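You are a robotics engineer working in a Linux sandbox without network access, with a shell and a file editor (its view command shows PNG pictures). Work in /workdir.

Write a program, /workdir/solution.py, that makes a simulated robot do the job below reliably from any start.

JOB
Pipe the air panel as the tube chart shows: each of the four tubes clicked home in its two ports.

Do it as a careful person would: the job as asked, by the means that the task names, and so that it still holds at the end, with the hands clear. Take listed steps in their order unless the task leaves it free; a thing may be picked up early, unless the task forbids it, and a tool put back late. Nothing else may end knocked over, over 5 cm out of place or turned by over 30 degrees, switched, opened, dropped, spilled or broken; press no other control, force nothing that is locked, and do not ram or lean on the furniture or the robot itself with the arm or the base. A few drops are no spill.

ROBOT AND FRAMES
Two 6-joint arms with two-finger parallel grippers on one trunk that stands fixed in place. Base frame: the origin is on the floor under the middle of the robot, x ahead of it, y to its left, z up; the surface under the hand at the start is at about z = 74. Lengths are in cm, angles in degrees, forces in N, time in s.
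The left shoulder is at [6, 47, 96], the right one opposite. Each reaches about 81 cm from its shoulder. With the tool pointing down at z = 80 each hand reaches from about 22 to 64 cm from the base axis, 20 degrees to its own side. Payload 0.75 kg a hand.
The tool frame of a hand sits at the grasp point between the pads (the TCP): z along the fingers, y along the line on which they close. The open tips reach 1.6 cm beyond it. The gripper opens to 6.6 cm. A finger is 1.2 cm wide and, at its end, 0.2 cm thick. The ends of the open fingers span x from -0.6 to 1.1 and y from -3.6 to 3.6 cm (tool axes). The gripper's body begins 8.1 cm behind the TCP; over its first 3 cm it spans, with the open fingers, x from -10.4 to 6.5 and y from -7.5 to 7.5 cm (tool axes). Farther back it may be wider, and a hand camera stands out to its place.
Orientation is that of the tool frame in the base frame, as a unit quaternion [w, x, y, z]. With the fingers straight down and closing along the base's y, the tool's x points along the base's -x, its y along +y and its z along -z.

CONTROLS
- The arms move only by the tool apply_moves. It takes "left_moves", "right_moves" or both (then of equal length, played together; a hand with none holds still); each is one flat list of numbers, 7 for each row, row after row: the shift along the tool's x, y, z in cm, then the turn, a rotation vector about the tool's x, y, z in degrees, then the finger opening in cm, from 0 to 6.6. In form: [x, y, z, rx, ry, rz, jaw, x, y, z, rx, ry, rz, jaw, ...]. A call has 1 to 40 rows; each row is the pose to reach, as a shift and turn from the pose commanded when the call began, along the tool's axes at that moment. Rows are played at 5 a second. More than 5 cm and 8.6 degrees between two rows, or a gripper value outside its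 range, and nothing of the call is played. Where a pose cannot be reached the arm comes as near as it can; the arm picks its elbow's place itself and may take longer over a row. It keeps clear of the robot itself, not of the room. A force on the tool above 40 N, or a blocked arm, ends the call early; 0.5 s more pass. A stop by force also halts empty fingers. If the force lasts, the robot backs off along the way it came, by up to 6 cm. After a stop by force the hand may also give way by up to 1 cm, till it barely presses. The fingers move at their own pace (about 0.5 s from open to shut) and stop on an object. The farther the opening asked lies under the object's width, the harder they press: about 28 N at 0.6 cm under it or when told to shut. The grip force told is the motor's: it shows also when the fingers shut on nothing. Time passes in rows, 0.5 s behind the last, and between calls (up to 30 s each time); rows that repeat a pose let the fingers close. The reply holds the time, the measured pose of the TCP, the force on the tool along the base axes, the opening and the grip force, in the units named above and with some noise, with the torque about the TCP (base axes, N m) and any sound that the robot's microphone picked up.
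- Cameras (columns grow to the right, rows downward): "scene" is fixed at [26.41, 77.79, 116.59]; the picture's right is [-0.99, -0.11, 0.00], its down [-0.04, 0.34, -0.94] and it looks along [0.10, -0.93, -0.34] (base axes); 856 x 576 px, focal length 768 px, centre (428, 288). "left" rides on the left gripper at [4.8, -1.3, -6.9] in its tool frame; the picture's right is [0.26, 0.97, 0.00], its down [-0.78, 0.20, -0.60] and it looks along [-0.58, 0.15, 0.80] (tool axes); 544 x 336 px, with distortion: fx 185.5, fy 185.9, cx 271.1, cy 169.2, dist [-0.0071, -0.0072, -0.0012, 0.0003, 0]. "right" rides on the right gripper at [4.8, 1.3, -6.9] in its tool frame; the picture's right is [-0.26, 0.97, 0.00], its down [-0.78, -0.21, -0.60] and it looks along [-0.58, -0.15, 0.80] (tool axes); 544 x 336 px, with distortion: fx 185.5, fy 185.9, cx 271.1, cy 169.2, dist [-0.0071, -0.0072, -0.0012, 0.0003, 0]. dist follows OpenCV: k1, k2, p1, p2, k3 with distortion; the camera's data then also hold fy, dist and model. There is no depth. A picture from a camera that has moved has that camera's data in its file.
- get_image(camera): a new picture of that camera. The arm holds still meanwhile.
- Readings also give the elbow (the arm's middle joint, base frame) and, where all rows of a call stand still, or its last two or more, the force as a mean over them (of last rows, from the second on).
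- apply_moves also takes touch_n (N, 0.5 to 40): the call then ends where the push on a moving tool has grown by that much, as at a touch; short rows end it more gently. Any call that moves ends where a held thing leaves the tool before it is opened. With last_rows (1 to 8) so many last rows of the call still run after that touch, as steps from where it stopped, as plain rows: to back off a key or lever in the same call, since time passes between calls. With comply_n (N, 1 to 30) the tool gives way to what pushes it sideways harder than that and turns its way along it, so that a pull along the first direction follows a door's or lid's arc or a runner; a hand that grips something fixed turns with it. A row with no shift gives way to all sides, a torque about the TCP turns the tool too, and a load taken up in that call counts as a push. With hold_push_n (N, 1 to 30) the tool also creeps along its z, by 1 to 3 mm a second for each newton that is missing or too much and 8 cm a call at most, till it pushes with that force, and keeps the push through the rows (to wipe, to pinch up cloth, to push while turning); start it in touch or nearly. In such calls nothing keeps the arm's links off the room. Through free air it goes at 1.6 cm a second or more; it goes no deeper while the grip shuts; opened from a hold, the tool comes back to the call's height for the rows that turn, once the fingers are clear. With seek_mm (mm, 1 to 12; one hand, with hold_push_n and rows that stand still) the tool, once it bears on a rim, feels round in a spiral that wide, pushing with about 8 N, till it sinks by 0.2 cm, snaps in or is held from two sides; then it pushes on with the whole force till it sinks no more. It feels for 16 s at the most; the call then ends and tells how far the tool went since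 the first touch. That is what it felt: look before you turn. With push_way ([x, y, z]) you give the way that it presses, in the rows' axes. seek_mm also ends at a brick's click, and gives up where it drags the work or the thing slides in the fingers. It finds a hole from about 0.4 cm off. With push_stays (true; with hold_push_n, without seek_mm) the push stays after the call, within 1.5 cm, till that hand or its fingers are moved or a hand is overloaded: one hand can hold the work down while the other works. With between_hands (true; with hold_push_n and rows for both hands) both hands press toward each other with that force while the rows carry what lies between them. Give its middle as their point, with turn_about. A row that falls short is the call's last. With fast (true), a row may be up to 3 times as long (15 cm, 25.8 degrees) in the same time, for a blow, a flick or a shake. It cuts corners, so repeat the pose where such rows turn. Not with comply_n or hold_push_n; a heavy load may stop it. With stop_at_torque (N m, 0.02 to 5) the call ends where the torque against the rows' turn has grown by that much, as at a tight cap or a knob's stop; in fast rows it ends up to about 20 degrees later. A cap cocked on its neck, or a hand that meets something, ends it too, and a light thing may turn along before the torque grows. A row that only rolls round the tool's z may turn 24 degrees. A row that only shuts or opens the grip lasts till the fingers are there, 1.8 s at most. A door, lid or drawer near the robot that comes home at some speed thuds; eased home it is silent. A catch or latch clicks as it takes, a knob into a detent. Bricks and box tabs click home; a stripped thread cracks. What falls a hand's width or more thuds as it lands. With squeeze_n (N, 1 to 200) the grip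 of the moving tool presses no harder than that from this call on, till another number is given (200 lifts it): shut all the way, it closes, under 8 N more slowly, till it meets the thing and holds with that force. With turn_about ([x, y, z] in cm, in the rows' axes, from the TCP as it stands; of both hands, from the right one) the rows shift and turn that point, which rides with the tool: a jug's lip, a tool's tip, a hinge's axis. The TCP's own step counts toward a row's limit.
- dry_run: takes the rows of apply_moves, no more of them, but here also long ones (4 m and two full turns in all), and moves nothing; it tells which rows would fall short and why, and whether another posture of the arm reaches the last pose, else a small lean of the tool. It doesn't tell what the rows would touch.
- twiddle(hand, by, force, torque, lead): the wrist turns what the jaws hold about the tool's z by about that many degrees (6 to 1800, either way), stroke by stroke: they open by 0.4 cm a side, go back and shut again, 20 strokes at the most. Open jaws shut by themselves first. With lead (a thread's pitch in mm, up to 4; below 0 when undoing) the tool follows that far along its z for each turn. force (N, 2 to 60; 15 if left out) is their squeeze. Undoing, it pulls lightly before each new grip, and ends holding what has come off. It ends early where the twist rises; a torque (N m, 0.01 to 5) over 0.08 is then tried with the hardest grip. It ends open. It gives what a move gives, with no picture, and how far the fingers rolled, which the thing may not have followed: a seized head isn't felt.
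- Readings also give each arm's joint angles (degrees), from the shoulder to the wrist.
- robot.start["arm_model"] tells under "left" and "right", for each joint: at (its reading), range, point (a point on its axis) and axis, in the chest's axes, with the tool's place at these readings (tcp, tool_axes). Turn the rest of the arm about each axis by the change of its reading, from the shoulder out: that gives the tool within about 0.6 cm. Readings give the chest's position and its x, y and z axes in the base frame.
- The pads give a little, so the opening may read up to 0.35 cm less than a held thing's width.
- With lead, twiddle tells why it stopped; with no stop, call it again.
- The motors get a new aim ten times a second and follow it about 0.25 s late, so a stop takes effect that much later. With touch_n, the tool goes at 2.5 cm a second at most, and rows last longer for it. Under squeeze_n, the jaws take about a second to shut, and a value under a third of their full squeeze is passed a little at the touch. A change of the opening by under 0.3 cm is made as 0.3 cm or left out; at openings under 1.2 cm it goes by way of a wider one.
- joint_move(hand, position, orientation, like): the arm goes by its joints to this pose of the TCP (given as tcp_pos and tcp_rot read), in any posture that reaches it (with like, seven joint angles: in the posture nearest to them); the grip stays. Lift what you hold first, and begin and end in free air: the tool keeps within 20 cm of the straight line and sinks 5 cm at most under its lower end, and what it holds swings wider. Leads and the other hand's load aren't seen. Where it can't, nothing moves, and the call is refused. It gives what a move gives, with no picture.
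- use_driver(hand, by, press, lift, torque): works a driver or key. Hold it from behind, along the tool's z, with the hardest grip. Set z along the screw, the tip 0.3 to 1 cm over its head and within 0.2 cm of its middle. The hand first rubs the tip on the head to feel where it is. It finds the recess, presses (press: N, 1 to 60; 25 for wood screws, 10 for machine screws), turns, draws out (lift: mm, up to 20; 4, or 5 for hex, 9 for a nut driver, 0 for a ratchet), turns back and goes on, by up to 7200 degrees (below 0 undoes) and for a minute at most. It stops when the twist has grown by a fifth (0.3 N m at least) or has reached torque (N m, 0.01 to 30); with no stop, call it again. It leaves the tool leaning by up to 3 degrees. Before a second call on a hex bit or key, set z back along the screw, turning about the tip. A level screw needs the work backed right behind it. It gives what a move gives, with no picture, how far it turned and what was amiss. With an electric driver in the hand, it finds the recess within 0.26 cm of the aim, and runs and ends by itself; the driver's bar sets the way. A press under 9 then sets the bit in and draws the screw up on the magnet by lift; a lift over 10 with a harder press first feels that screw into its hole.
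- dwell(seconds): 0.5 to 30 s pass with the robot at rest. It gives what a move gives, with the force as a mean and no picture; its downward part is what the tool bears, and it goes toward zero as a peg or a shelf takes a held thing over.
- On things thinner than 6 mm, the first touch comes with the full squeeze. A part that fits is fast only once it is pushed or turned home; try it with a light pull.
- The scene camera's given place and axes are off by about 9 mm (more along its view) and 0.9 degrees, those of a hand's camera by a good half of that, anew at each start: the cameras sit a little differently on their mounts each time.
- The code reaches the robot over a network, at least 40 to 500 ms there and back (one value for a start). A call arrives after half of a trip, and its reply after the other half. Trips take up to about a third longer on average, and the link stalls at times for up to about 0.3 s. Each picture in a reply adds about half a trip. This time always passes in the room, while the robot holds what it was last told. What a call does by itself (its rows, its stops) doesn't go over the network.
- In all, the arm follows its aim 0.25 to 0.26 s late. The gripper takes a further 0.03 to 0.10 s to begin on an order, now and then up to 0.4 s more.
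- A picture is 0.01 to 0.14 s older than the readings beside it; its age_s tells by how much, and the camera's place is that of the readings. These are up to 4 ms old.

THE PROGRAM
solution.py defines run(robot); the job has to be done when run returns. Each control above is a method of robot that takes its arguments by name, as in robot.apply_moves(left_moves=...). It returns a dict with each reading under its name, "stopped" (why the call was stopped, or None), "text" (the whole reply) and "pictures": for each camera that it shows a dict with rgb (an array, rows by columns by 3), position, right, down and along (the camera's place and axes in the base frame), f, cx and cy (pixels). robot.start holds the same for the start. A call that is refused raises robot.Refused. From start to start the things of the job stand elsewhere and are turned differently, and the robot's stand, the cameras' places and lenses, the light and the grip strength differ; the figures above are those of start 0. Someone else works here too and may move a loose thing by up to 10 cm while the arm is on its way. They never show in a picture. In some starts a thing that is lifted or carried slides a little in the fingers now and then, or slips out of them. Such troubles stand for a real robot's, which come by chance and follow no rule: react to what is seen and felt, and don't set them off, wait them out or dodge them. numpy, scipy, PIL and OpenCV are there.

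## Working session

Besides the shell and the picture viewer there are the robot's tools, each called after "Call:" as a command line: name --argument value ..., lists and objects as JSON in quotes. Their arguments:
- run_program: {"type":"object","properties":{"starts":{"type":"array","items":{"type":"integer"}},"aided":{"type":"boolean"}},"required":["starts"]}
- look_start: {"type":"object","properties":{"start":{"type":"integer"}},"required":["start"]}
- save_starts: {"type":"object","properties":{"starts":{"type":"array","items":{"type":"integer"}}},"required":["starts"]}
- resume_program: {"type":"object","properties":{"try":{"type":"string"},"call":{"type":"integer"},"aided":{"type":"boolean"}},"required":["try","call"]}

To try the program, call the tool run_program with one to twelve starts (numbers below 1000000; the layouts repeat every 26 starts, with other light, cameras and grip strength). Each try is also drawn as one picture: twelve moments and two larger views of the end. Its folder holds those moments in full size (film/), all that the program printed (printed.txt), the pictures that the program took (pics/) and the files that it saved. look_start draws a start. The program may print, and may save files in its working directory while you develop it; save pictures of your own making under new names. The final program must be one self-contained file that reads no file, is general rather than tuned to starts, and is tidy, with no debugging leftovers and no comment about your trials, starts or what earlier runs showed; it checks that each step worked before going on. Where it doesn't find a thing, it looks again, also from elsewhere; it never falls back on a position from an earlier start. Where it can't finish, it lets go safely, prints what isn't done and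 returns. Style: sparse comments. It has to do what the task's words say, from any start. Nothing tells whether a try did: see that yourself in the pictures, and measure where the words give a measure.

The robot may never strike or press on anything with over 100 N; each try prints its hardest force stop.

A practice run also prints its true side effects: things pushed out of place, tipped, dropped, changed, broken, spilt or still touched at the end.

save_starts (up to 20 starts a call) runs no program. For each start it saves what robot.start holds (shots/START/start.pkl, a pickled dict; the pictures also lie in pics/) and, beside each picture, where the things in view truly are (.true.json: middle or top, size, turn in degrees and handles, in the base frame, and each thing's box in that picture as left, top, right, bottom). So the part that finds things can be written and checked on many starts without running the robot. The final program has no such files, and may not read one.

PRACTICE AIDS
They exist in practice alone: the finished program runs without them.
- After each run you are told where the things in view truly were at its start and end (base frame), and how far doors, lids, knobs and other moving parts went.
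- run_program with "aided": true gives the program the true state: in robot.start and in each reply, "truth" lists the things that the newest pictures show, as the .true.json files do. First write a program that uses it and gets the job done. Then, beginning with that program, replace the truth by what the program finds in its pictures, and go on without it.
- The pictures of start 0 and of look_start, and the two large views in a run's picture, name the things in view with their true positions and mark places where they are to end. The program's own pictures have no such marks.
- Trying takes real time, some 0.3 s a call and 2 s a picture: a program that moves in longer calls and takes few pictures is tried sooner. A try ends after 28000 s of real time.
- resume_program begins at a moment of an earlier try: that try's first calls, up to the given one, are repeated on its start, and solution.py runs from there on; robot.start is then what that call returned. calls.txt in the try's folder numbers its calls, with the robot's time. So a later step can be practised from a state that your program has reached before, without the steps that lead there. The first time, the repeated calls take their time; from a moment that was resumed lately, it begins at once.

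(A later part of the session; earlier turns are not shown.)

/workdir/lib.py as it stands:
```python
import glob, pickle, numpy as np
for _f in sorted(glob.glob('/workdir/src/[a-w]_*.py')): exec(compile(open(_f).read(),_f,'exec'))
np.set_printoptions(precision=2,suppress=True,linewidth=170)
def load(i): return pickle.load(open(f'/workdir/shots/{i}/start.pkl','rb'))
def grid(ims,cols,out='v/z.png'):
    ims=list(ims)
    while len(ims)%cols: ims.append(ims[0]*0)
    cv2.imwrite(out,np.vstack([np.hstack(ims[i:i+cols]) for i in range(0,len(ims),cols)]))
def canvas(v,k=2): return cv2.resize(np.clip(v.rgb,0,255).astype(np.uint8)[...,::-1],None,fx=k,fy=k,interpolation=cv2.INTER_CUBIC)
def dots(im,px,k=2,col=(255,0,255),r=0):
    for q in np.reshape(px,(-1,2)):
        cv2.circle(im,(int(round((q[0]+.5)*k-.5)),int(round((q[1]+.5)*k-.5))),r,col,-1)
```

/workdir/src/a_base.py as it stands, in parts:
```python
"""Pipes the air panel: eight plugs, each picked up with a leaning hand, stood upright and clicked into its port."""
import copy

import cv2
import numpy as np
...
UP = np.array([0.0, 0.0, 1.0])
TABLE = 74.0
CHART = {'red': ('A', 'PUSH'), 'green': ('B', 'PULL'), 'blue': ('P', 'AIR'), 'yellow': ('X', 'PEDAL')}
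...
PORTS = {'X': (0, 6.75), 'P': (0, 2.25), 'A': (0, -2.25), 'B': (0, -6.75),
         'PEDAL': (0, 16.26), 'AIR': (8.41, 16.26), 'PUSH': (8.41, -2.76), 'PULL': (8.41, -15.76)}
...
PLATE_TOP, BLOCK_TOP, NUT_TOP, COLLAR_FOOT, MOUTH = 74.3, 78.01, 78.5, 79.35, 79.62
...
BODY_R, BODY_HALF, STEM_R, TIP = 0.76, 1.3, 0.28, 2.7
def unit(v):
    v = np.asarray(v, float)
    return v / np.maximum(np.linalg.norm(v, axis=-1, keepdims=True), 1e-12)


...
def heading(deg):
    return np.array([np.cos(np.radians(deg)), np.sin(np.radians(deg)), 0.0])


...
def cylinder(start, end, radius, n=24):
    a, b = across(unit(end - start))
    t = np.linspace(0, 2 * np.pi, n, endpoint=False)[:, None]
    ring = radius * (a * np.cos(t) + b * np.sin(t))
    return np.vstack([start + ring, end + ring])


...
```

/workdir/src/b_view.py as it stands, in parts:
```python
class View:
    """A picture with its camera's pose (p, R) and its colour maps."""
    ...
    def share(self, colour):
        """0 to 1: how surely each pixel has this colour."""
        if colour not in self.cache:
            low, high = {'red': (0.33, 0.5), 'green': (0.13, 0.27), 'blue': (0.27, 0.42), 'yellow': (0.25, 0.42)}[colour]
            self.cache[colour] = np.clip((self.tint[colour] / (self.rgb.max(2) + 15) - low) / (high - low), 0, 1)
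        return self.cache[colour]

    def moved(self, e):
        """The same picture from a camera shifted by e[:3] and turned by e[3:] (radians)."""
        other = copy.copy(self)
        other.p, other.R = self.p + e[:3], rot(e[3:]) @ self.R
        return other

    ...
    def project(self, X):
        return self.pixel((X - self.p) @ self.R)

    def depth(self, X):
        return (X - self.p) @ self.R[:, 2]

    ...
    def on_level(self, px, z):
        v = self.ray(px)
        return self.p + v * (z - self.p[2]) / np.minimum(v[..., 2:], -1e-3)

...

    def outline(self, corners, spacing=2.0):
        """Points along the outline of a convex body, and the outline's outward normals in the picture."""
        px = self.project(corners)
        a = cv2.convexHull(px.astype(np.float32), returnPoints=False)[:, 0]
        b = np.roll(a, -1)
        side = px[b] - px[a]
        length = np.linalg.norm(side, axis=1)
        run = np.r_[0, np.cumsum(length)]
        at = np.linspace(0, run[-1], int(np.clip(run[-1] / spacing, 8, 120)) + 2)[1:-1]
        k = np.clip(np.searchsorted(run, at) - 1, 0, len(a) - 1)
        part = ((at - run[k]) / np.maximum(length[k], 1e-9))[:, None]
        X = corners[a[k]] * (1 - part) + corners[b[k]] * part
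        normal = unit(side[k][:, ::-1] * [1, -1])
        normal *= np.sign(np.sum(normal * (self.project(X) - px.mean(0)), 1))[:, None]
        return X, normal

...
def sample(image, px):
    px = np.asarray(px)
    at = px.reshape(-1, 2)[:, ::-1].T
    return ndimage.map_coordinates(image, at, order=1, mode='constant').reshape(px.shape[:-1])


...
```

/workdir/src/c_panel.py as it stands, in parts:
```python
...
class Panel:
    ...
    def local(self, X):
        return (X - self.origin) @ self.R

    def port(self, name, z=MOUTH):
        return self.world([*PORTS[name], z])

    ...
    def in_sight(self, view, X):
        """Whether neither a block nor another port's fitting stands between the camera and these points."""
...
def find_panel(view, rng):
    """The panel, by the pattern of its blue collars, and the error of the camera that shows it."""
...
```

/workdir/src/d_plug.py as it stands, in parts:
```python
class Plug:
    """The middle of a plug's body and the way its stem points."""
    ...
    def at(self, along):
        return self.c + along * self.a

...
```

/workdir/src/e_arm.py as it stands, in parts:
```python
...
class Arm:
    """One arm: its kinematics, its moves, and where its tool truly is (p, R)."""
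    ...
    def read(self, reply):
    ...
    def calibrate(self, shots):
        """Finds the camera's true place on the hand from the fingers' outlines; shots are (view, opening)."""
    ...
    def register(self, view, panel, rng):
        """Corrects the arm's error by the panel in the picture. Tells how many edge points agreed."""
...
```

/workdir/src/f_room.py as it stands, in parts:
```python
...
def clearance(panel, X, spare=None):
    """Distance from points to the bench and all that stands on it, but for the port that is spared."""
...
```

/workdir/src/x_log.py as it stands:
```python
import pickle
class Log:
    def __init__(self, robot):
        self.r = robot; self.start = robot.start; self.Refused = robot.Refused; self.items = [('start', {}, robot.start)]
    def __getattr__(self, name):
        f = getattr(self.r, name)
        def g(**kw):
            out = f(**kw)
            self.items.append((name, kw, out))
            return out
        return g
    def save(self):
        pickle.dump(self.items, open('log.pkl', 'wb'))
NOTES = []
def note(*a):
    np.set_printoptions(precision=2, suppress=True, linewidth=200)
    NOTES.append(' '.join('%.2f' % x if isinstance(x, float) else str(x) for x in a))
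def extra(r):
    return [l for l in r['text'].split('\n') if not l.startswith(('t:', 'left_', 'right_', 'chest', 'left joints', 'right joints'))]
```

```bash
cd /workdir; cat > src/g_find.py <<'EOF'
def thick_spots(view, mask):
    """Pixels at which a colour is too thick to be a tube on the table."""
    solid = cv2.morphologyEx((mask > 0.5).astype(np.uint8), cv2.MORPH_CLOSE, np.ones((2, 2), np.uint8))
    width = cv2.GaussianBlur(cv2.distanceTransform(solid, cv2.DIST_L2, 5), (0, 0), 1.0)
    px = np.argwhere((width >= ndimage.maximum_filter(width, 5)) & (width > 1.3))[:, ::-1].astype(float)
    radius = BODY_R * view.f[0] / np.maximum(view.depth(view.on_level(px, TABLE + BODY_R)), 3)
    spots = []
    for i in np.argsort(-sample(width, px) / radius):
        if sample(width, px[i]) > 0.5 * radius[i] and all(np.linalg.norm(px[i] - s) > 1.2 * radius[i] for s in spots):
            spots.append(px[i])
    return np.reshape(spots[:40], (-1, 2))


def likeness(view, mask, c, a):
    """Up to 1: how much the picture shows a body at each c, with the tube behind it and no colour ahead."""
    ray = unit(c - view.p)
    side = unit(np.cross(a, ray))
    ahead = np.cross(ray, side)
    slope = np.abs(np.sum(a * ray, 1, keepdims=True))
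    half = BODY_HALF * np.sqrt(1 - slope ** 2) + BODY_R * slope

    def seen(*places):
        X = np.array([c + (k * half + gap) * ahead + s * y * side for k, gap, y in places for s in (-1, 1)])
        return sample(mask, view.project(X))

    body = seen((0, 0, 0.52), (0.6, 0, 0.5), (-0.6, 0, 0.48), (0.8, 0, 0.2), (-0.8, 0, 0.2)).mean(0)
    flank = seen((0, 0, 1.1), (0.6, 0, 1.1), (-0.6, 0, 1.1), (-1, -0.5, 0.75)).mean(0)
    front = seen((1, 0.4, 0.15), (1, 0.4, 0.5), (1, 1.0, 0.15)).mean(0)
    tail = (seen((-1, -0.45, 0.12)).max(0) + seen((-1, -1.1, 0.18)).max(0)) / 2
    return body - 0.8 * flank - 0.7 * front - 0.3 * (1 - tail)


def in_field(panel, X):
    P = panel.local(X)
    return (X[:, 0] > 15) & (np.abs(P[:, 1] - 1) < 42) & (X[:, 2] < 95) & (clearance(panel, X) > 0.1)


def find_plugs(panel, views, colour, rng):
    """The loose plugs of a colour that the pictures show, the clearest first."""
    masks = []
    for view in views:
        mask = view.share(colour).copy()
        for name in PORTS:
            if colour in ('blue', panel.filled.get(name)) and view.depth(panel.port(name)) > 3:
                top = MOUTH + 2.7 * (panel.filled.get(name) == colour)
                view.paint(mask, cylinder(panel.port(name, COLLAR_FOOT - 0.1), panel.port(name, top + 0.1), 0.95), 0)
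        masks.append(mask)
    rays = [view.ray(thick_spots(view, mask)) for view, mask in zip(views, masks)]
    places = [view.p + d * (TABLE + BODY_R - view.p[2]) / np.minimum(d[:, 2:], -0.01) for view, d in zip(views, rays)]
    for i, j in itertools.combinations(range(len(views)), 2):
        a, b, base = rays[i][:, None], rays[j][None], views[j].p - views[i].p
        n = np.cross(a, b)
        s, t = (np.sum(np.cross(base, d) * n, -1, keepdims=True) / np.maximum(np.sum(n * n, -1, keepdims=True), 1e-6) for d in (b, a))
        first, second = views[i].p + s * a, views[j].p + t * b
        meet = (np.linalg.norm(first - second, axis=-1) < 1.0) & (first[..., 2] > TABLE + 1.1) & (np.minimum(s, t)[..., 0] > 6)
        places.append((first + second)[meet] / 2)
    places = np.vstack(places)
    places = places[in_field(panel, places)]

    def score(c, a, sight):
        lowest = np.minimum(c[:, 2] - BODY_HALF * np.abs(a[:, 2]) - BODY_R * np.hypot(a[:, 0], a[:, 1]), c[:, 2] + TIP * a[:, 2] - STEM_R)
        total = -0.8 * np.maximum(TABLE - 0.15 - lowest, 0) - 0.25 * np.maximum(np.abs(a[:, 2]), a[:, 2] * 2) - 0.15 * np.clip(lowest - TABLE, 0, 1)
        for view, mask, shown in zip(views, masks, sight):
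            if shown:
                total = total + np.maximum(likeness(view, mask, c, a) - 0.3, -0.12)
        return total

    ways = np.array([heading(h) * np.cos(t) + UP * np.sin(t) for t in np.radians([0, -30, -60, 30]) for h in range(0, 360, 15)])
    found = []
    for place in places:
        sight = [panel.in_sight(view, place[None] + 0.4 * UP)[0] for view in views]
        c, a = np.tile(place, (len(ways), 1)), ways
        for spread in (1.0, 0.6, 0.3, 0):
            values = score(c, a, sight)
            k = values.argmax()
            if values[k] < -0.1 or not spread:
                break
            c = np.vstack([c[k], c[k] + spread * rng.normal(size=(150, 3)) * [0.4, 0.4, 0.2 if len(views) > 1 else 0.1]])
            a = unit(np.vstack([a[k], a[k] + spread * rng.normal(size=(150, 3)) * 0.25]))
        found.append((c[k:k + 1], a[k:k + 1], sight))
    plugs = []
    while found and len(plugs) < 2:
        values = [score(*f)[0] for f in found]
        c, a, _ = found.pop(int(np.argmax(values)))
        if max(values) < 0.22:
            break
        plugs.append(Plug(colour, c[0], a[0]))
        plugs[-1].cover = max(values)
        for view, mask in zip(views, masks):
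            if view.depth(c[0]) > 3:
                view.paint(mask, plugs[-1].body(), 0)
    return plugs


EOF
python3 - <<'EOF'
s=open('/workdir/src/a_base.py').read()
s=s.replace("import copy\n","import copy\nimport itertools\n")
open('/workdir/src/a_base.py','w').write(s)
s=open('/workdir/src/b_view.py').read()
s=s.replace('''    def outline(self''','''    def paint(self, image, corners, value=1):
        """Fills the outline of a convex body."""
        px = np.round(np.clip(self.project(corners), -4000, 4000) * 4).astype(np.int32)
        cv2.fillConvexPoly(image, cv2.convexHull(px), value, shift=2)

    def outline(self''')
open('/workdir/src/b_view.py','w').write(s)
EOF
cat > t8.py <<'EOF'
from lib import *
import time, json, sys
exec(open('src/x_log.py').read())
rng=np.random.default_rng(0)
def setup(s):
    v=View(s['pictures']['scene']); pan,e=find_panel(v,rng); views=[v.moved(e)]; d=[]
    class F: start=s
    for side in('left','right'):
        a=Arm(F,side); w=View(s['pictures'][side]); a.calibrate([(w,a.opening)]); a.spread[6:,6:]=np.eye(3)*[2,2,.3]
        p=a.p; g=a.register(a.place(w),pan,rng)
        if g>=30: views.append(w); d.append(a.p-p)
    return pan,views,np.mean(d,0)
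for i in map(int,sys.argv[1:]) if sys.argv[1:] else range(26):
    s=load(i); pan,views,d=setup(s); T={}
    for c in('scene','left','right'):
        for t in json.load(open(f'shots/{i}/pics/000_{c}.true.json'))['things']:
            if 'tube plug' in t['name']: T[tuple(t.get('centre') or t['middle'])]=t
    O=np.array([52.3 if i in(6,13,16,20) else 47.3,5*round((pan.origin[1]-d[1]+.2)/5)-.2,0])
    t0=time.time(); out=[]
    for col in CHART:
        P=find_plugs(pan,views,col,rng); tr=[np.array(k) for k,t in T.items() if t['name'].startswith(col)]; o=col[0]+':'
        for p in P:
            m=pan.local(p.at(.7))+O; e=min((m-t for t in tr),key=np.linalg.norm)
            o+=' %.1f(%.1f)'%(np.linalg.norm(e),p.cover)+('' if abs(p.a[2])<.25 else '^%.0f'%np.degrees(np.arcsin(p.a[2])))
        if len(P)<len(tr): o+=' MISS'
        out.append(o)
    print(i,len(views),' | '.join(out),'%.1fs'%(time.time()-t0))
EOF
python3 t8.py
```

```text
0 3 r: 0.1(1.6) 0.1(1.5) | g: 0.2(1.3) 0.1(1.2) | b: 0.2(1.9) 0.2(1.4) | y: 0.1(1.5) 0.3(1.3) 0.5s
1 3 r: 0.1(1.9) 0.1(0.9) | g: 0.1(1.4) 0.2(0.6) | b: 0.2(2.1) 0.1(1.3) | y: 0.1(1.8) 0.3(1.1) 0.6s
2 3 r: 0.2(1.8) 0.2(1.4) | g: 0.1(2.0)^-30 MISS | b: 0.1(2.0) 0.4(1.6) | y: 0.3(1.8) 0.2(1.1) 0.6s
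3 3 r: 0.5(1.6) 0.2(1.1) | g: 0.2(1.6) 0.1(1.2) | b: 0.1(2.0) 0.3(1.4) | y: 0.3(0.7) 0.2(0.5) 0.6s
4 3 r: 0.3(1.9) 0.1(1.7) | g: 0.1(1.3) 0.1(1.2) | b: 0.3(2.1) 0.3(1.3) | y: 0.4(1.3) 0.1(1.2) 0.7s
5 3 r: 0.2(1.8) 0.1(1.3) | g: 0.2(1.4) 0.2(0.6) | b: 0.1(1.4) 0.3(0.6) | y: 0.1(1.6) 0.2(0.6) 0.3s
6 3 r: 0.1(1.5) 0.3(0.5) | g: 0.3(1.8) 0.1(1.5) | b: 0.2(2.0) 0.1(1.9) | y: 0.2(1.6) 0.1(0.9) 0.8s
7 2 r: 0.1(1.3) 0.2(1.1) | g: 0.2(1.2) 1.0(0.6) | b: 0.2(0.7) 0.6(0.6) | y: 0.1(0.6) 0.2(0.5) 0.3s
8 3 r: 0.1(1.8) 2.7(0.5) | g: 0.5(1.4) 0.2(1.2) | b: 0.2(1.4) 0.2(1.3) | y: 0.1(1.2) 0.1(0.5) 0.4s
9 3 r: 0.1(1.9) 0.1(1.2) | g: 0.2(1.4) 0.3(0.5) | b: 0.1(2.0) 0.1(1.4) | y: 0.4(1.3) 0.1(1.2) 0.4s
10 3 r: 0.3(2.0) 0.0(1.8) | g: 0.1(1.3) 0.3(0.6) | b: 0.1(1.4) 0.2(1.3) | y: 0.8(0.6) 1.3(0.3) 0.4s
11 3 r: 0.4(1.6) 0.0(1.2) | g: 0.2(1.6) 0.6(1.3) | b: 0.3(1.7) 0.2(1.0)^-34 | y: 0.2(1.7) 0.5(1.1)^-28 0.5s
12 3 r: 0.3(1.7) 0.1(1.1) | g: 0.0(1.3) 0.2(0.5) | b: 0.1(1.4) 0.2(1.3) | y: 0.2(1.3) 0.2(0.5) 0.6s
13 3 r: 0.2(1.6) 0.1(1.2) | g: 0.3(1.4) 0.3(1.3) | b: 0.2(1.4) 0.1(1.4) | y: 0.1(1.3) 0.5(0.5) 0.4s
14 3 r: 0.2(1.6) 0.1(1.3) | g: 0.3(1.2) 0.1(0.7) | b: 0.3(2.0) 0.1(1.4) | y: 0.3(0.6) 0.1(0.5) 0.5s
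15 3 r: 0.1(1.6) 0.2(1.4) | g: 0.1(1.3) 0.2(1.2) | b: 0.0(1.4) 0.2(1.3) | y: 0.3(1.3) 0.3(1.1) 0.4s
16 3 r: 0.2(1.9) 0.1(1.5) | g: 0.1(1.9) 0.1(1.4) | b: 0.2(2.1) 0.2(1.3) | y: 0.1(1.3) 0.1(1.2) 0.6s
17 3 r: 0.1(1.9) 0.2(1.5) | g: 0.1(1.2) 0.3(0.6) | b: 0.2(2.1) 0.1(2.0) | y: 0.3(1.2) 0.2(1.1) 0.4s
18 3 r: 0.0(1.8) 0.2(1.7) | g: 0.3(1.9) 0.1(1.3) | b: 0.1(2.1) 0.3(1.9) | y: 0.3(1.7) 0.1(0.8) 0.8s
19 3 r: 0.1(1.7) 0.1(1.2) | g: 0.2(1.2) 0.6(0.6) | b: 0.2(2.0) 0.2(1.9) | y: 0.1(1.7) 0.3(1.0) 0.6s
20 3 r: 0.2(1.8) 0.1(1.0) | g: 0.3(1.5) 0.3(1.1) | b: 0.6(1.4) 0.2(1.3) | y: 0.1(1.6) 0.2(0.9) 0.4s
21 3 r: 0.1(1.9) 0.1(1.6) | g: 0.2(1.8) 0.1(1.4) | b: 0.2(2.0) 0.0(1.4) | y: 0.2(1.0)^-17 0.2(0.4) 0.5s
22 3 r: 0.2(1.7) 0.2(1.4) | g: 0.1(1.8) 0.4(1.7) | b: 0.1(2.1) 0.1(2.0) | y: 0.1(1.9) 0.1(1.1) 0.6s
23 3 r: 0.2(1.9) 0.1(1.6) | g: 0.1(1.9) 0.1(1.4) | b: 0.1(2.0) 0.1(1.4) | y: 0.2(1.2) 0.9(0.6)^-15 0.6s
24 3 r: 0.2(1.7) 0.2(1.0) | g: 0.2(1.9) 0.0(1.2) | b: 0.2(2.0) 0.2(1.3) | y: 0.2(1.1) 20.1(0.4) 0.6s
25 3 r: 0.1(1.6) 0.1(1.0) | g: 0.3(2.0) 0.1(1.8) | b: 0.2(2.1) 0.2(1.3) | y: 0.2(1.1) 0.6(0.7) 0.9s
```

```bash
cd /workdir && ls -la . src && wc -l src/*.py && cat mk.sh && cat src/a_base.py src/b_view.py
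```

```text
.:
total 377772
drwxr-xr-x  8 agent agent      4096 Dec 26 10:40 .
drwxr-xr-x 22 root  root       4096 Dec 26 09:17 ..
-rw-r--r--  1 agent agent      1472 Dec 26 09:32 ba1.py
-rw-r--r--  1 agent agent      2286 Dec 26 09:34 ba2.pkl
-rw-r--r--  1 agent agent      2632 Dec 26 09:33 ba2.py
-rw-r--r--  1 agent agent   6584868 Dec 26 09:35 ba3.pkl
-rw-r--r--  1 agent agent      2688 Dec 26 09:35 ba3.py
-rw-r--r--  1 agent agent      4882 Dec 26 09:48 cal.py
-rw-r--r--  1 agent agent      1460 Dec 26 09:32 cam.py
-rw-r--r--  1 agent agent      2161 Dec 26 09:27 dev.py
-rw-r--r--  1 agent agent      1594 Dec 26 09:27 e1.py
-rw-r--r--  1 agent agent      1095 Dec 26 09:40 e2.py
-rw-r--r--  1 agent agent      4823 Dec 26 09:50 e3.py
-rw-r--r--  1 agent agent      1436 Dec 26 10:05 e4.py
-rw-r--r--  1 agent agent      2036 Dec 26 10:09 e5.py
-rw-r--r--  1 agent agent      1574 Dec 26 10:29 e6.py
-rw-r--r--  1 agent agent      3242 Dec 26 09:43 fing.py
-rw-r--r--  1 agent agent      1111 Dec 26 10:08 fric.py
-rw-r--r--  1 agent agent      2371 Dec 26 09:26 kin.py
-rw-r--r--  1 agent agent       752 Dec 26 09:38 lib.py
-rwxr-xr-x  1 agent agent       470 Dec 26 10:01 mk.sh
-rw-r--r--  1 agent agent       711 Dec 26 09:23 mont.py
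drwxr-xr-x  2 agent agent      4096 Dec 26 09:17 pics
drwxr-xr-x 14 agent agent      4096 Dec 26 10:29 runs
-rw-r--r--  1 agent agent       807 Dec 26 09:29 sheet.py
drwxr-xr-x 28 agent agent      4096 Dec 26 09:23 shots
-rw-r--r--  1 agent agent    972688 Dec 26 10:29 solution.py
drwxr-xr-x  2 agent agent      4096 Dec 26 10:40 src
drwxr-xr-x  3 agent agent      4096 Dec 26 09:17 start0
-rw-r--r--  1 agent agent      1272 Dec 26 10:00 stiff.py
-rw-r--r--  1 agent agent       437 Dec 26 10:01 stiff2.py
-rw-r--r--  1 agent agent       931 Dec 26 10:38 stiff3.py
-rw-r--r--  1 agent agent       499 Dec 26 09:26 t1.py
-rw-r--r--  1 agent agent 379098854 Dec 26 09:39 t2.pkl
-rw-r--r--  1 agent agent       911 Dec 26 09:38 t2.py
-rw-r--r--  1 agent agent      1693 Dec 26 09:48 t3.py
-rw-r--r--  1 agent agent      1054 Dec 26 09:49 t4.py
-rw-r--r--  1 agent agent       700 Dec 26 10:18 t5.py
-rw-r--r--  1 agent agent       678 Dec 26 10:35 t6.py
-rw-r--r--  1 agent agent      1684 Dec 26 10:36 t7.py
-rw-r--r--  1 agent agent      1430 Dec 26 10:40 t8.py
drwxr-xr-x  2 agent agent      4096 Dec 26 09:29 v
-rw-r--r--  1 agent agent       548 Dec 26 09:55 zoom.py

src:
total 68
drwxr-xr-x 2 agent agent  4096 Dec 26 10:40 .
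drwxr-xr-x 8 agent agent  4096 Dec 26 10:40 ..
-rw-r--r-- 1 agent agent  2227 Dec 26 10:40 a_base.py
-rw-r--r-- 1 agent agent  5749 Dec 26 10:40 b_view.py
-rw-r--r-- 1 agent agent  8300 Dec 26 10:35 c_panel.py
-rw-r--r-- 1 agent agent  2499 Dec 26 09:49 d_plug.py
-rw-r--r-- 1 agent agent 10034 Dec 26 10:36 e_arm.py
-rw-r--r-- 1 agent agent  4418 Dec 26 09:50 f_room.py
-rw-r--r-- 1 agent agent  4909 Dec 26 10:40 g_find.py
-rw-r--r-- 1 agent agent   779 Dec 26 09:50 x_log.py
   68 src/a_base.py
  124 src/b_view.py
  159 src/c_panel.py
   53 src/d_plug.py
  203 src/e_arm.py
   83 src/f_room.py
   94 src/g_find.py
   19 src/x_log.py
  803 total
#!/bin/bash
# mk.sh exp.py [run-dir]  -> solution.py (dev build; embeds the start of that run for resumes)
cat src/[a-x]_*.py > solution.py
if [ -n "$2" ]; then python3 - "$2" >> solution.py <<'PY'
import pickle,sys,zlib,base64
s=pickle.load(open(f'runs/{sys.argv[1]}/log.pkl','rb'))[0][2]
s['pictures'].pop('scene')
print('import zlib, base64\nSTART = zlib.decompress(base64.b64decode(%r))'%base64.b64encode(zlib.compress(pickle.dumps(s))))
PY
fi
cat $1 >> solution.py
"""Pipes the air panel: eight plugs, each picked up with a leaning hand, stood upright and clicked into its port."""
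import copy
import itertools

import cv2
import numpy as np
from scipy import ndimage
from scipy.spatial.transform import Rotation

UP = np.array([0.0, 0.0, 1.0])
TABLE = 74.0

CHART = {'red': ('A', 'PUSH'), 'green': ('B', 'PULL'), 'blue': ('P', 'AIR'), 'yellow': ('X', 'PEDAL')}

# The panel in its own frame: x to the back, y to the left, from the middle of the valve's ports.
PORTS = {'X': (0, 6.75), 'P': (0, 2.25), 'A': (0, -2.25), 'B': (0, -6.75),
         'PEDAL': (0, 16.26), 'AIR': (8.41, 16.26), 'PUSH': (8.41, -2.76), 'PULL': (8.41, -15.76)}
PLATE = (-4.33, 12.21, -21.76, 20.27)
BLOCKS = [(-3.0, 1.8, -9.2, 9.2), (-3.0, 1.85, 13.85, 18.65), (5.5, 10.35, 13.85, 18.65), (5.5, 10.35, -17.95, -0.7)]
PLATE_TOP, BLOCK_TOP, NUT_TOP, COLLAR_FOOT, MOUTH = 74.3, 78.01, 78.5, 79.35, 79.62
COLLAR_R, BARREL_R, NUT_R = 0.705, 0.6, 0.7
LABEL_X, LABEL_HALF = (-2.71, -1.17), (0.84, 1.93)

# A plug, along its axis from the middle of its body.
BODY_R, BODY_HALF, STEM_R, TIP = 0.76, 1.3, 0.28, 2.7


def unit(v):
    v = np.asarray(v, float)
    return v / np.maximum(np.linalg.norm(v, axis=-1, keepdims=True), 1e-12)


def rot(vec):
    return Rotation.from_rotvec(vec).as_matrix()


def rotvec(R):
    return Rotation.from_matrix(R).as_rotvec()


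def heading(deg):
    return np.array([np.cos(np.radians(deg)), np.sin(np.radians(deg)), 0.0])


def angle(a, b):
    return np.degrees(np.arccos(np.clip(np.sum(unit(a) * unit(b), -1), -1, 1)))


def across(axis):
    a = unit(np.cross(axis, np.eye(3)[np.argmin(np.abs(axis))]))
    return a, np.cross(axis, a)


def cylinder(start, end, radius, n=24):
    a, b = across(unit(end - start))
    t = np.linspace(0, 2 * np.pi, n, endpoint=False)[:, None]
    ring = radius * (a * np.cos(t) + b * np.sin(t))
    return np.vstack([start + ring, end + ring])


def tool_axes(azimuth, lean):
    """Fingers down with the tool's -x towards the azimuth, then raised towards it by the lean."""
    h, t = heading(azimuth), np.radians(lean)
    z = h * np.sin(t) - UP * np.cos(t)
    x = -h * np.cos(t) - UP * np.sin(t)
    return np.column_stack([x, np.cross(z, x), z])


class View:
    """A picture with its camera's pose (p, R) and its colour maps."""

    def __init__(self, picture):
        self.p = np.array(picture['position'], float)
        u, _, vt = np.linalg.svd(np.column_stack([picture['right'], picture['down'], picture['along']]))
        self.R = u @ vt
        self.f = np.array([picture['f'], picture.get('fy', picture['f'])], float)
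        self.c = np.array([picture['cx'], picture['cy']], float)
        self.k = np.array(picture.get('dist', np.zeros(5)), float)
        rgb = cv2.GaussianBlur(picture['rgb'].astype(np.float32), (0, 0), 0.6)
        self.size = np.array(rgb.shape[1::-1])
        top, low = rgb.max(2), rgb.min(2)
        grey = (top - low < 0.25 * top) & (top > 70) & (top < 245)
        if grey.sum() > 500:
            cast = rgb[grey].mean(0) / np.array([0.97, 1.0, 1.05], np.float32)
            rgb = rgb * (cast.mean() / cast)
        self.rgb = rgb
        r, g, b = np.moveaxis(rgb, 2, 0)
        self.light = rgb.mean(2)
        self.tint = {'red': r - np.maximum(g, b), 'green': g - np.maximum(r, b),
                     'blue': b - 0.7 * r - 0.3 * g, 'yellow': 0.5 * (r + g) - b - np.abs(r - g)}
        self.tint = {c: np.maximum(t, 0) for c, t in self.tint.items()}
        self.hidden = np.zeros(rgb.shape[:2], np.float32)
        self.cache = {}

    def share(self, colour):
        """0 to 1: how surely each pixel has this colour."""
        if colour not in self.cache:
            low, high = {'red': (0.33, 0.5), 'green': (0.13, 0.27), 'blue': (0.27, 0.42), 'yellow': (0.25, 0.42)}[colour]
            self.cache[colour] = np.clip((self.tint[colour] / (self.rgb.max(2) + 15) - low) / (high - low), 0, 1)
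        return self.cache[colour]

    def moved(self, e):
        """The same picture from a camera shifted by e[:3] and turned by e[3:] (radians)."""
        other = copy.copy(self)
        other.p, other.R = self.p + e[:3], rot(e[3:]) @ self.R
        return other

    def warp(self, n):
        k1, k2, p1, p2, k3 = self.k
        x, y = n[..., 0], n[..., 1]
        r2 = np.minimum(x * x + y * y, 4.0)
        g = r2 * (k1 + r2 * (k2 + r2 * k3))
        return np.stack([x * g + 2 * p1 * x * y + p2 * (r2 + 2 * x * x), y * g + p1 * (r2 + 2 * y * y) + 2 * p2 * x * y], -1)

    def pixel(self, local):
        n = np.clip(local[..., :2] / np.maximum(local[..., 2:], 0.05), -9, 9)
        return (n + self.warp(n)) * self.f + self.c

    def project(self, X):
        return self.pixel((X - self.p) @ self.R)

    def depth(self, X):
        return (X - self.p) @ self.R[:, 2]

    def ray(self, px):
        n = d = (np.asarray(px, float) - self.c) / self.f
        for _ in range(8):
            n = d - self.warp(n)
        return unit(np.concatenate([n, np.ones_like(n[..., :1])], -1) @ self.R.T)

    def on_level(self, px, z):
        v = self.ray(px)
        return self.p + v * (z - self.p[2]) / np.minimum(v[..., 2:], -1e-3)

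    def inside(self, px, margin=0):
        return np.all((px >= margin) & (px <= self.size - 1 - margin), -1)

    def shows(self, X, margin=3):
        px = self.project(X)
        return self.inside(px, margin) & (self.depth(X) > 1.5) & (sample(self.hidden, px) < 0.5)

    def paint(self, image, corners, value=1):
        """Fills the outline of a convex body."""
        px = np.round(np.clip(self.project(corners), -4000, 4000) * 4).astype(np.int32)
        cv2.fillConvexPoly(image, cv2.convexHull(px), value, shift=2)

    def outline(self, corners, spacing=2.0):
        """Points along the outline of a convex body, and the outline's outward normals in the picture."""
        px = self.project(corners)
        a = cv2.convexHull(px.astype(np.float32), returnPoints=False)[:, 0]
        b = np.roll(a, -1)
        side = px[b] - px[a]
        length = np.linalg.norm(side, axis=1)
        run = np.r_[0, np.cumsum(length)]
        at = np.linspace(0, run[-1], int(np.clip(run[-1] / spacing, 8, 120)) + 2)[1:-1]
        k = np.clip(np.searchsorted(run, at) - 1, 0, len(a) - 1)
        part = ((at - run[k]) / np.maximum(length[k], 1e-9))[:, None]
        X = corners[a[k]] * (1 - part) + corners[b[k]] * part
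        normal = unit(side[k][:, ::-1] * [1, -1])
        normal *= np.sign(np.sum(normal * (self.project(X) - px.mean(0)), 1))[:, None]
        return X, normal

    def slopes(self, X, normal):
        """How far each point's image moves along its normal for each cm that the point moves."""
        px = self.project(X)
        return np.column_stack([np.sum((self.project(X + 0.01 * d) - px) * normal, 1) / 0.01 for d in np.eye(3)])


def sample(image, px):
    px = np.asarray(px)
    at = px.reshape(-1, 2)[:, ::-1].T
    return ndimage.map_coordinates(image, at, order=1, mode='constant').reshape(px.shape[:-1])


def find_edges(image, px, normal, reach, either=False):
    """The clearest fall of the image along each normal: its offset, and the values before and behind it."""
    t = np.arange(-reach - 2.5, reach + 2.51, 0.5)
    profile = sample(image, px[:, None] + t[:, None] * normal[:, None])
    fall = profile[:, 3:-5] + profile[:, 2:-6] - profile[:, 5:-3] - profile[:, 6:-2]
    fall = np.abs(fall) if either else fall
    t = t[4:-4]
    k = np.argmax((fall * np.exp(-0.5 * (t / reach) ** 2))[:, 1:-1], 1) + 1
    rows = np.arange(len(px))
    for _ in range(2):
        k = np.clip(k + (fall[rows, k + 1] > fall[rows, k]) - 1 * (fall[rows, k - 1] > fall[rows, k]), 1, len(t) - 2)
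    a, b, c = fall[rows, k - 1], fall[rows, k], fall[rows, k + 1]
    peak = (b >= a) & (b >= c)
    offset = t[k] + 0.25 * (a - c) / np.minimum(a - 2 * b + c, -1e-6) * peak
    before, behind = profile[rows, k], profile[rows, k + 8]
    return offset, before, np.where(peak, behind, before)
```

```bash
cd /workdir && cat src/c_panel.py src/d_plug.py
```

```text
def rectangle(x0, x1, y0, y1, z):
    return np.array([[x0, y0, z], [x1, y0, z], [x1, y1, z], [x0, y1, z]], float)


class Panel:
    """The panel's place, and the fit of pictures to it."""

    def __init__(self, origin, yaw):
        self.origin, self.R = np.r_[origin[:2], 0.0], rot(UP * np.radians(yaw))
        self.filled = {}

    def world(self, local):
        return np.asarray(local, float) @ self.R.T + self.origin

    def local(self, X):
        return (X - self.origin) @ self.R

    def port(self, name, z=MOUTH):
        return self.world([*PORTS[name], z])

    def label(self, name):
        x, y = PORTS[name]
        half = LABEL_HALF[len(name) > 1]
        return self.world(rectangle(x + LABEL_X[0], x + LABEL_X[1], y - half, y + half, BLOCK_TOP))

    def in_sight(self, view, X):
        """Whether neither a block nor another port's fitting stands between the camera and these points."""
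        eye, P = self.local(view.p), self.local(X)
        d = eye - P
        free = view.shows(X)
        with np.errstate(divide='ignore', invalid='ignore'):
            for x0, x1, y0, y1 in BLOCKS:
                a, b = ([x0, y0, TABLE] - P) / d, ([x1, y1, BLOCK_TOP - 0.03] - P) / d
                enter, leave = np.minimum(a, b).max(1), np.maximum(a, b).min(1)
                free &= ~((enter < leave) & (leave > 0.01) & (enter < 1))
        for name, xy in PORTS.items():
            off = xy - P[:, :2]
            t = np.sum(off * d[:, :2], 1) / np.sum(d[:, :2] ** 2, 1)
            near = np.linalg.norm(off - t[:, None] * d[:, :2], axis=1) < 0.85
            z = P[:, 2] + t * d[:, 2]
            top = MOUTH + (3.0 if name in self.filled else 0.3)
            free &= ~(near & (t > 0) & (t < 1) & (z < top) & (z > BLOCK_TOP - 0.2) & (np.linalg.norm(off, axis=1) > 0.9))
        return free

    def marks(self, view):
        """Outlines that the picture should show: (points, normals, kind)."""
        out = []
        for name in PORTS:
            if view.depth(self.port(name)) < 3:
                continue
            X, n = view.outline(cylinder(self.port(name, COLLAR_FOOT), self.port(name), COLLAR_R))
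            keep = X[:, 2] < (COLLAR_FOOT + 0.01 if name in self.filled else np.inf)
            out.append((X[keep], n[keep], 'blue'))
            if view.depth(self.label(name)).min() > 2 and view.p[2] > BLOCK_TOP + 1:
                out.append((*view.outline(self.label(name), 3.0), 'bright'))
        corners = self.world(rectangle(*PLATE, PLATE_TOP))
        for a, b in zip(corners, np.roll(corners, -1, 0)):
            X = np.linspace(a, b, int(np.linalg.norm(b - a)) + 2)[1:-1]
            n = unit(view.project(X + 0.05 * unit(b - a)) - view.project(X))[:, ::-1] * [1, -1]
            n *= np.sign(np.sum(n * (view.project(X + 0.01 * (X - corners.mean(0))) - view.project(X)), 1))[:, None]
            out.append((X, n, 'plate'))
        seen = [(X, n, kind, self.in_sight(view, X)) for X, n, kind in out if len(X)]
        return [(X[s], n[s], kind) for X, n, kind, s in seen if s.any()]

    def search(self, view, cov, rng):
        """The camera error, drawn from its spread, at which the fittings' colours fall on their places."""
        points, kinds = [], []
        for name in PORTS:
            towards = unit((view.p - self.port(name)) * [1, 1, 0])
            side = np.cross(UP, towards)
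            for d in (towards, unit(towards + 1.2 * side), unit(towards - 1.2 * side)):
                points += [self.port(name, MOUTH - 0.1) + 0.95 * COLLAR_R * d, self.port(name, NUT_TOP - 0.2) + 0.9 * NUT_R * d,
                           self.port(name, (NUT_TOP + COLLAR_FOOT) / 2) + BARREL_R * d]
                kinds += [0, 1, 2]
        points, kinds = np.array(points), np.array(kinds)
        usable = view.depth(points) > 3
        points, kinds = points[usable], kinds[usable]
        if not len(points):
            return np.zeros(6)
        free = 1 - view.hidden
        blue = view.share('blue')
        brass = np.clip((view.rgb[..., 0] - view.rgb[..., 2]) / (view.rgb[..., 0] + 15) * 5 - 1.2, 0, 1) * (1 - view.share('red'))
        dark = np.clip((95 - view.light) / 35, 0, 1) * free * (1 - blue)
        best, spread, prior = np.zeros(6), cov, np.linalg.inv(cov)
        for blur, count in ((2.0, 5000), (1.5, 1500), (1.0, 800), (0.7, 500)):
            e = np.vstack([best, rng.multivariate_normal(best, spread, count)])
            px = view.pixel(np.einsum('nki,nij->nkj', points - view.p - e[:, None, :3], rot(e[:, 3:]) @ view.R))
            b, y, d = (sample(cv2.GaussianBlur(m, (0, 0), blur), px[:, kinds == k]) for k, m in enumerate((blue, brass, dark)))
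            n = min(b.shape[1], y.shape[1], d.shape[1])
            b, y, d = b[:, :n], y[:, :n], d[:, :n]
            score = (np.sqrt(b * y) + 0.5 * np.sqrt(b * d) + 0.15 * (b + y)).sum(1) - 0.08 * np.sum(e @ prior * e, 1)
            order = np.argsort(-score)
            best = e[order[0]]
            off = e[order[:25]] - best
            spread = off.T @ off / 25 + 0.002 * cov
        return best

    def register(self, view, cov, rng):
        """The camera's error, its information matrix and the number of edge points that bear it out."""
        prior = np.linalg.inv(cov)
        e = self.search(view, cov, rng)
        info, good = np.zeros((6, 6)), 0
        for reach in (5, 4, 3, 2, 2, 2):
            now = view.moved(e)
            rows, offsets, weights = [], [], []
            for X, n, kind in self.marks(now):
                px = now.project(X)
                image = view.tint['blue'] if kind == 'blue' else view.light
                offset, before, behind = find_edges(image, px, n, reach)
                at = px + offset[:, None] * n
                if kind == 'blue':
                    ok = (sample(view.share('blue'), at - n) > 0.4) & (behind < 0.6 * before)
                else:
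                    ok = (before > 110) & (behind < 0.85 * before) & (behind > 55)
                    ok &= np.max([sample(view.share(c), at + 2 * n) for c in CHART], 0) < 0.3
                g = now.slopes(X, n)
                rows.append(np.hstack([-g, np.cross(g, X - now.p)])[ok])
                offsets.append(offset[ok])
                weights.append(np.full(ok.sum(), {'blue': 1.0, 'bright': 0.5, 'plate': 0.3}[kind]))
            if sum(map(len, offsets)) < 12:
                return np.zeros(6), np.zeros((6, 6)), 0
            A, d, w0 = np.vstack(rows), np.concatenate(offsets), np.concatenate(weights)
            step = np.zeros(6)
            for _ in range(5):
                w = w0 / (1 + ((d - A @ step) / (0.3 * reach)) ** 2) ** 2
                info = A.T @ (A * w[:, None])
                step = np.linalg.solve(info + prior, A.T @ (w * d) - prior @ e)
            e, good = e + step, int(np.sum(np.abs(d - A @ step) < 0.7))
        return e, info, good


def find_panel(view, rng):
    """The panel, by the pattern of its blue collars, and the error of the camera that shows it."""
    count, _, stats, centres = cv2.connectedComponentsWithStats((view.share('blue') > 0.4).astype(np.uint8))
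    spots = view.on_level(centres[1:], MOUTH - 0.1)
    size = stats[1:, 2:4].max(1) * view.depth(spots) / view.f[0]
    spots = spots[(size > 0.6) & (size < 2.6), :2]
    if len(spots) < 5:
        return None, None
    best = (0, None)
    for yaw in range(-30, 31, 2):
        for scale in (0.96, 1.0, 1.04):
            ports = scale * np.array(list(PORTS.values())) @ rot(UP * np.radians(yaw))[:2, :2].T
            origins = (spots[:, None] - ports).reshape(-1, 2)
            miss = np.linalg.norm((origins[:, None] + ports)[:, :, None] - spots, axis=-1).min(2)
            score = np.exp(-miss ** 2).sum(1)
            if score.max() > best[0]:
                best = (score.max(), origins[score.argmax()], yaw)
    if best[0] < 3.8:
        return None, None
    origin, yaw = np.r_[best[1], 0], best[2]
    for _ in range(2):
        e, _, good = Panel(origin, yaw).register(view, np.linalg.inv(firmness(1.0, 0.9)), rng)
        origin, yaw = view.p + rot(-e[5] * UP) @ (origin - view.p - e[:3]), yaw - np.degrees(e[5])
    panel = Panel(origin, yaw)
    e, _, good = panel.register(view, np.linalg.inv(firmness([0.2, 0.2, 1.0], [0.9, 0.9, 0.2])), rng)
    return (panel, e) if good >= 100 else (None, None)


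class Plug:
    """The middle of a plug's body and the way its stem points."""

    def __init__(self, colour, c, a):
        self.colour, self.c, self.a = colour, np.array(c, float), unit(a)
        self.cover, self.cov = 0.0, np.eye(6)

    def at(self, along):
        return self.c + along * self.a

    def body(self):
        return np.vstack([cylinder(self.at(-BODY_HALF + 0.2), self.at(BODY_HALF), BODY_R),
                          cylinder(self.at(-BODY_HALF), self.at(0), BODY_R - 0.2)[:24]])

    def edge_rows(self, view, reach):
        X, n = view.outline(self.body())
        px = view.project(X)
        offset, before, behind = find_edges(view.tint[self.colour], px, n, reach)
        at = px + offset[:, None] * n
        seen = view.shows(X) & (sample(view.hidden, at + 1.5 * n) < 0.5)
        ok = seen & (sample(view.share(self.colour), at - 2 * n) > 0.4) & (behind < 0.55 * before)
        ok &= np.max([sample(view.share(c), at + 2 * n) for c in CHART if c != self.colour], 0) < 0.5
        g = view.slopes(X, n)
        return np.hstack([g, np.cross(X - self.c, g)])[ok], offset[ok], len(X), int(seen.sum())

    def fitted(self, views, prior, reaches=(6, 4, 3, 2, 2, 2)):
        """This plug moved onto its outline in the pictures; prior is the information that holds it where it is."""
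        now, e = copy.copy(self), np.zeros(6)
        prior = prior + 1e-3 * np.eye(6)
        prior[3:, 3:] += 1e3 * np.outer(self.a, self.a)
        for reach in reaches:
            parts = [now.edge_rows(view, reach) for view in views if view.depth(now.c) > 3]
            if sum(len(p[1]) for p in parts) < 8:
                now.cover = 0.0
                return now
            A, d = np.vstack([p[0] for p in parts]), np.concatenate([p[1] for p in parts])
            step = np.zeros(6)
            for _ in range(5):
                w = 1.5 / (1 + ((d - A @ step) / (0.35 * reach)) ** 2) ** 2
                info = A.T @ (A * w[:, None]) + prior
                step = np.linalg.solve(info, A.T @ (w * d) - prior @ e)
            e = e + step
            now.c, now.a = self.c + e[:3], rot(e[3:]) @ self.a
        now.cov = np.linalg.inv(info)
        now.cover = np.sum(np.abs(d - A @ step) < 0.8) / max(sum(0.3 * p[2] + 0.7 * p[3] for p in parts if p[3]), 1)
        return now


def firmness(shift, turn):
    """An information matrix from spreads in cm and degrees."""
    return np.diag(np.r_[np.broadcast_to(shift, 3), np.radians(np.broadcast_to(turn, 3))] ** -2.0)
```

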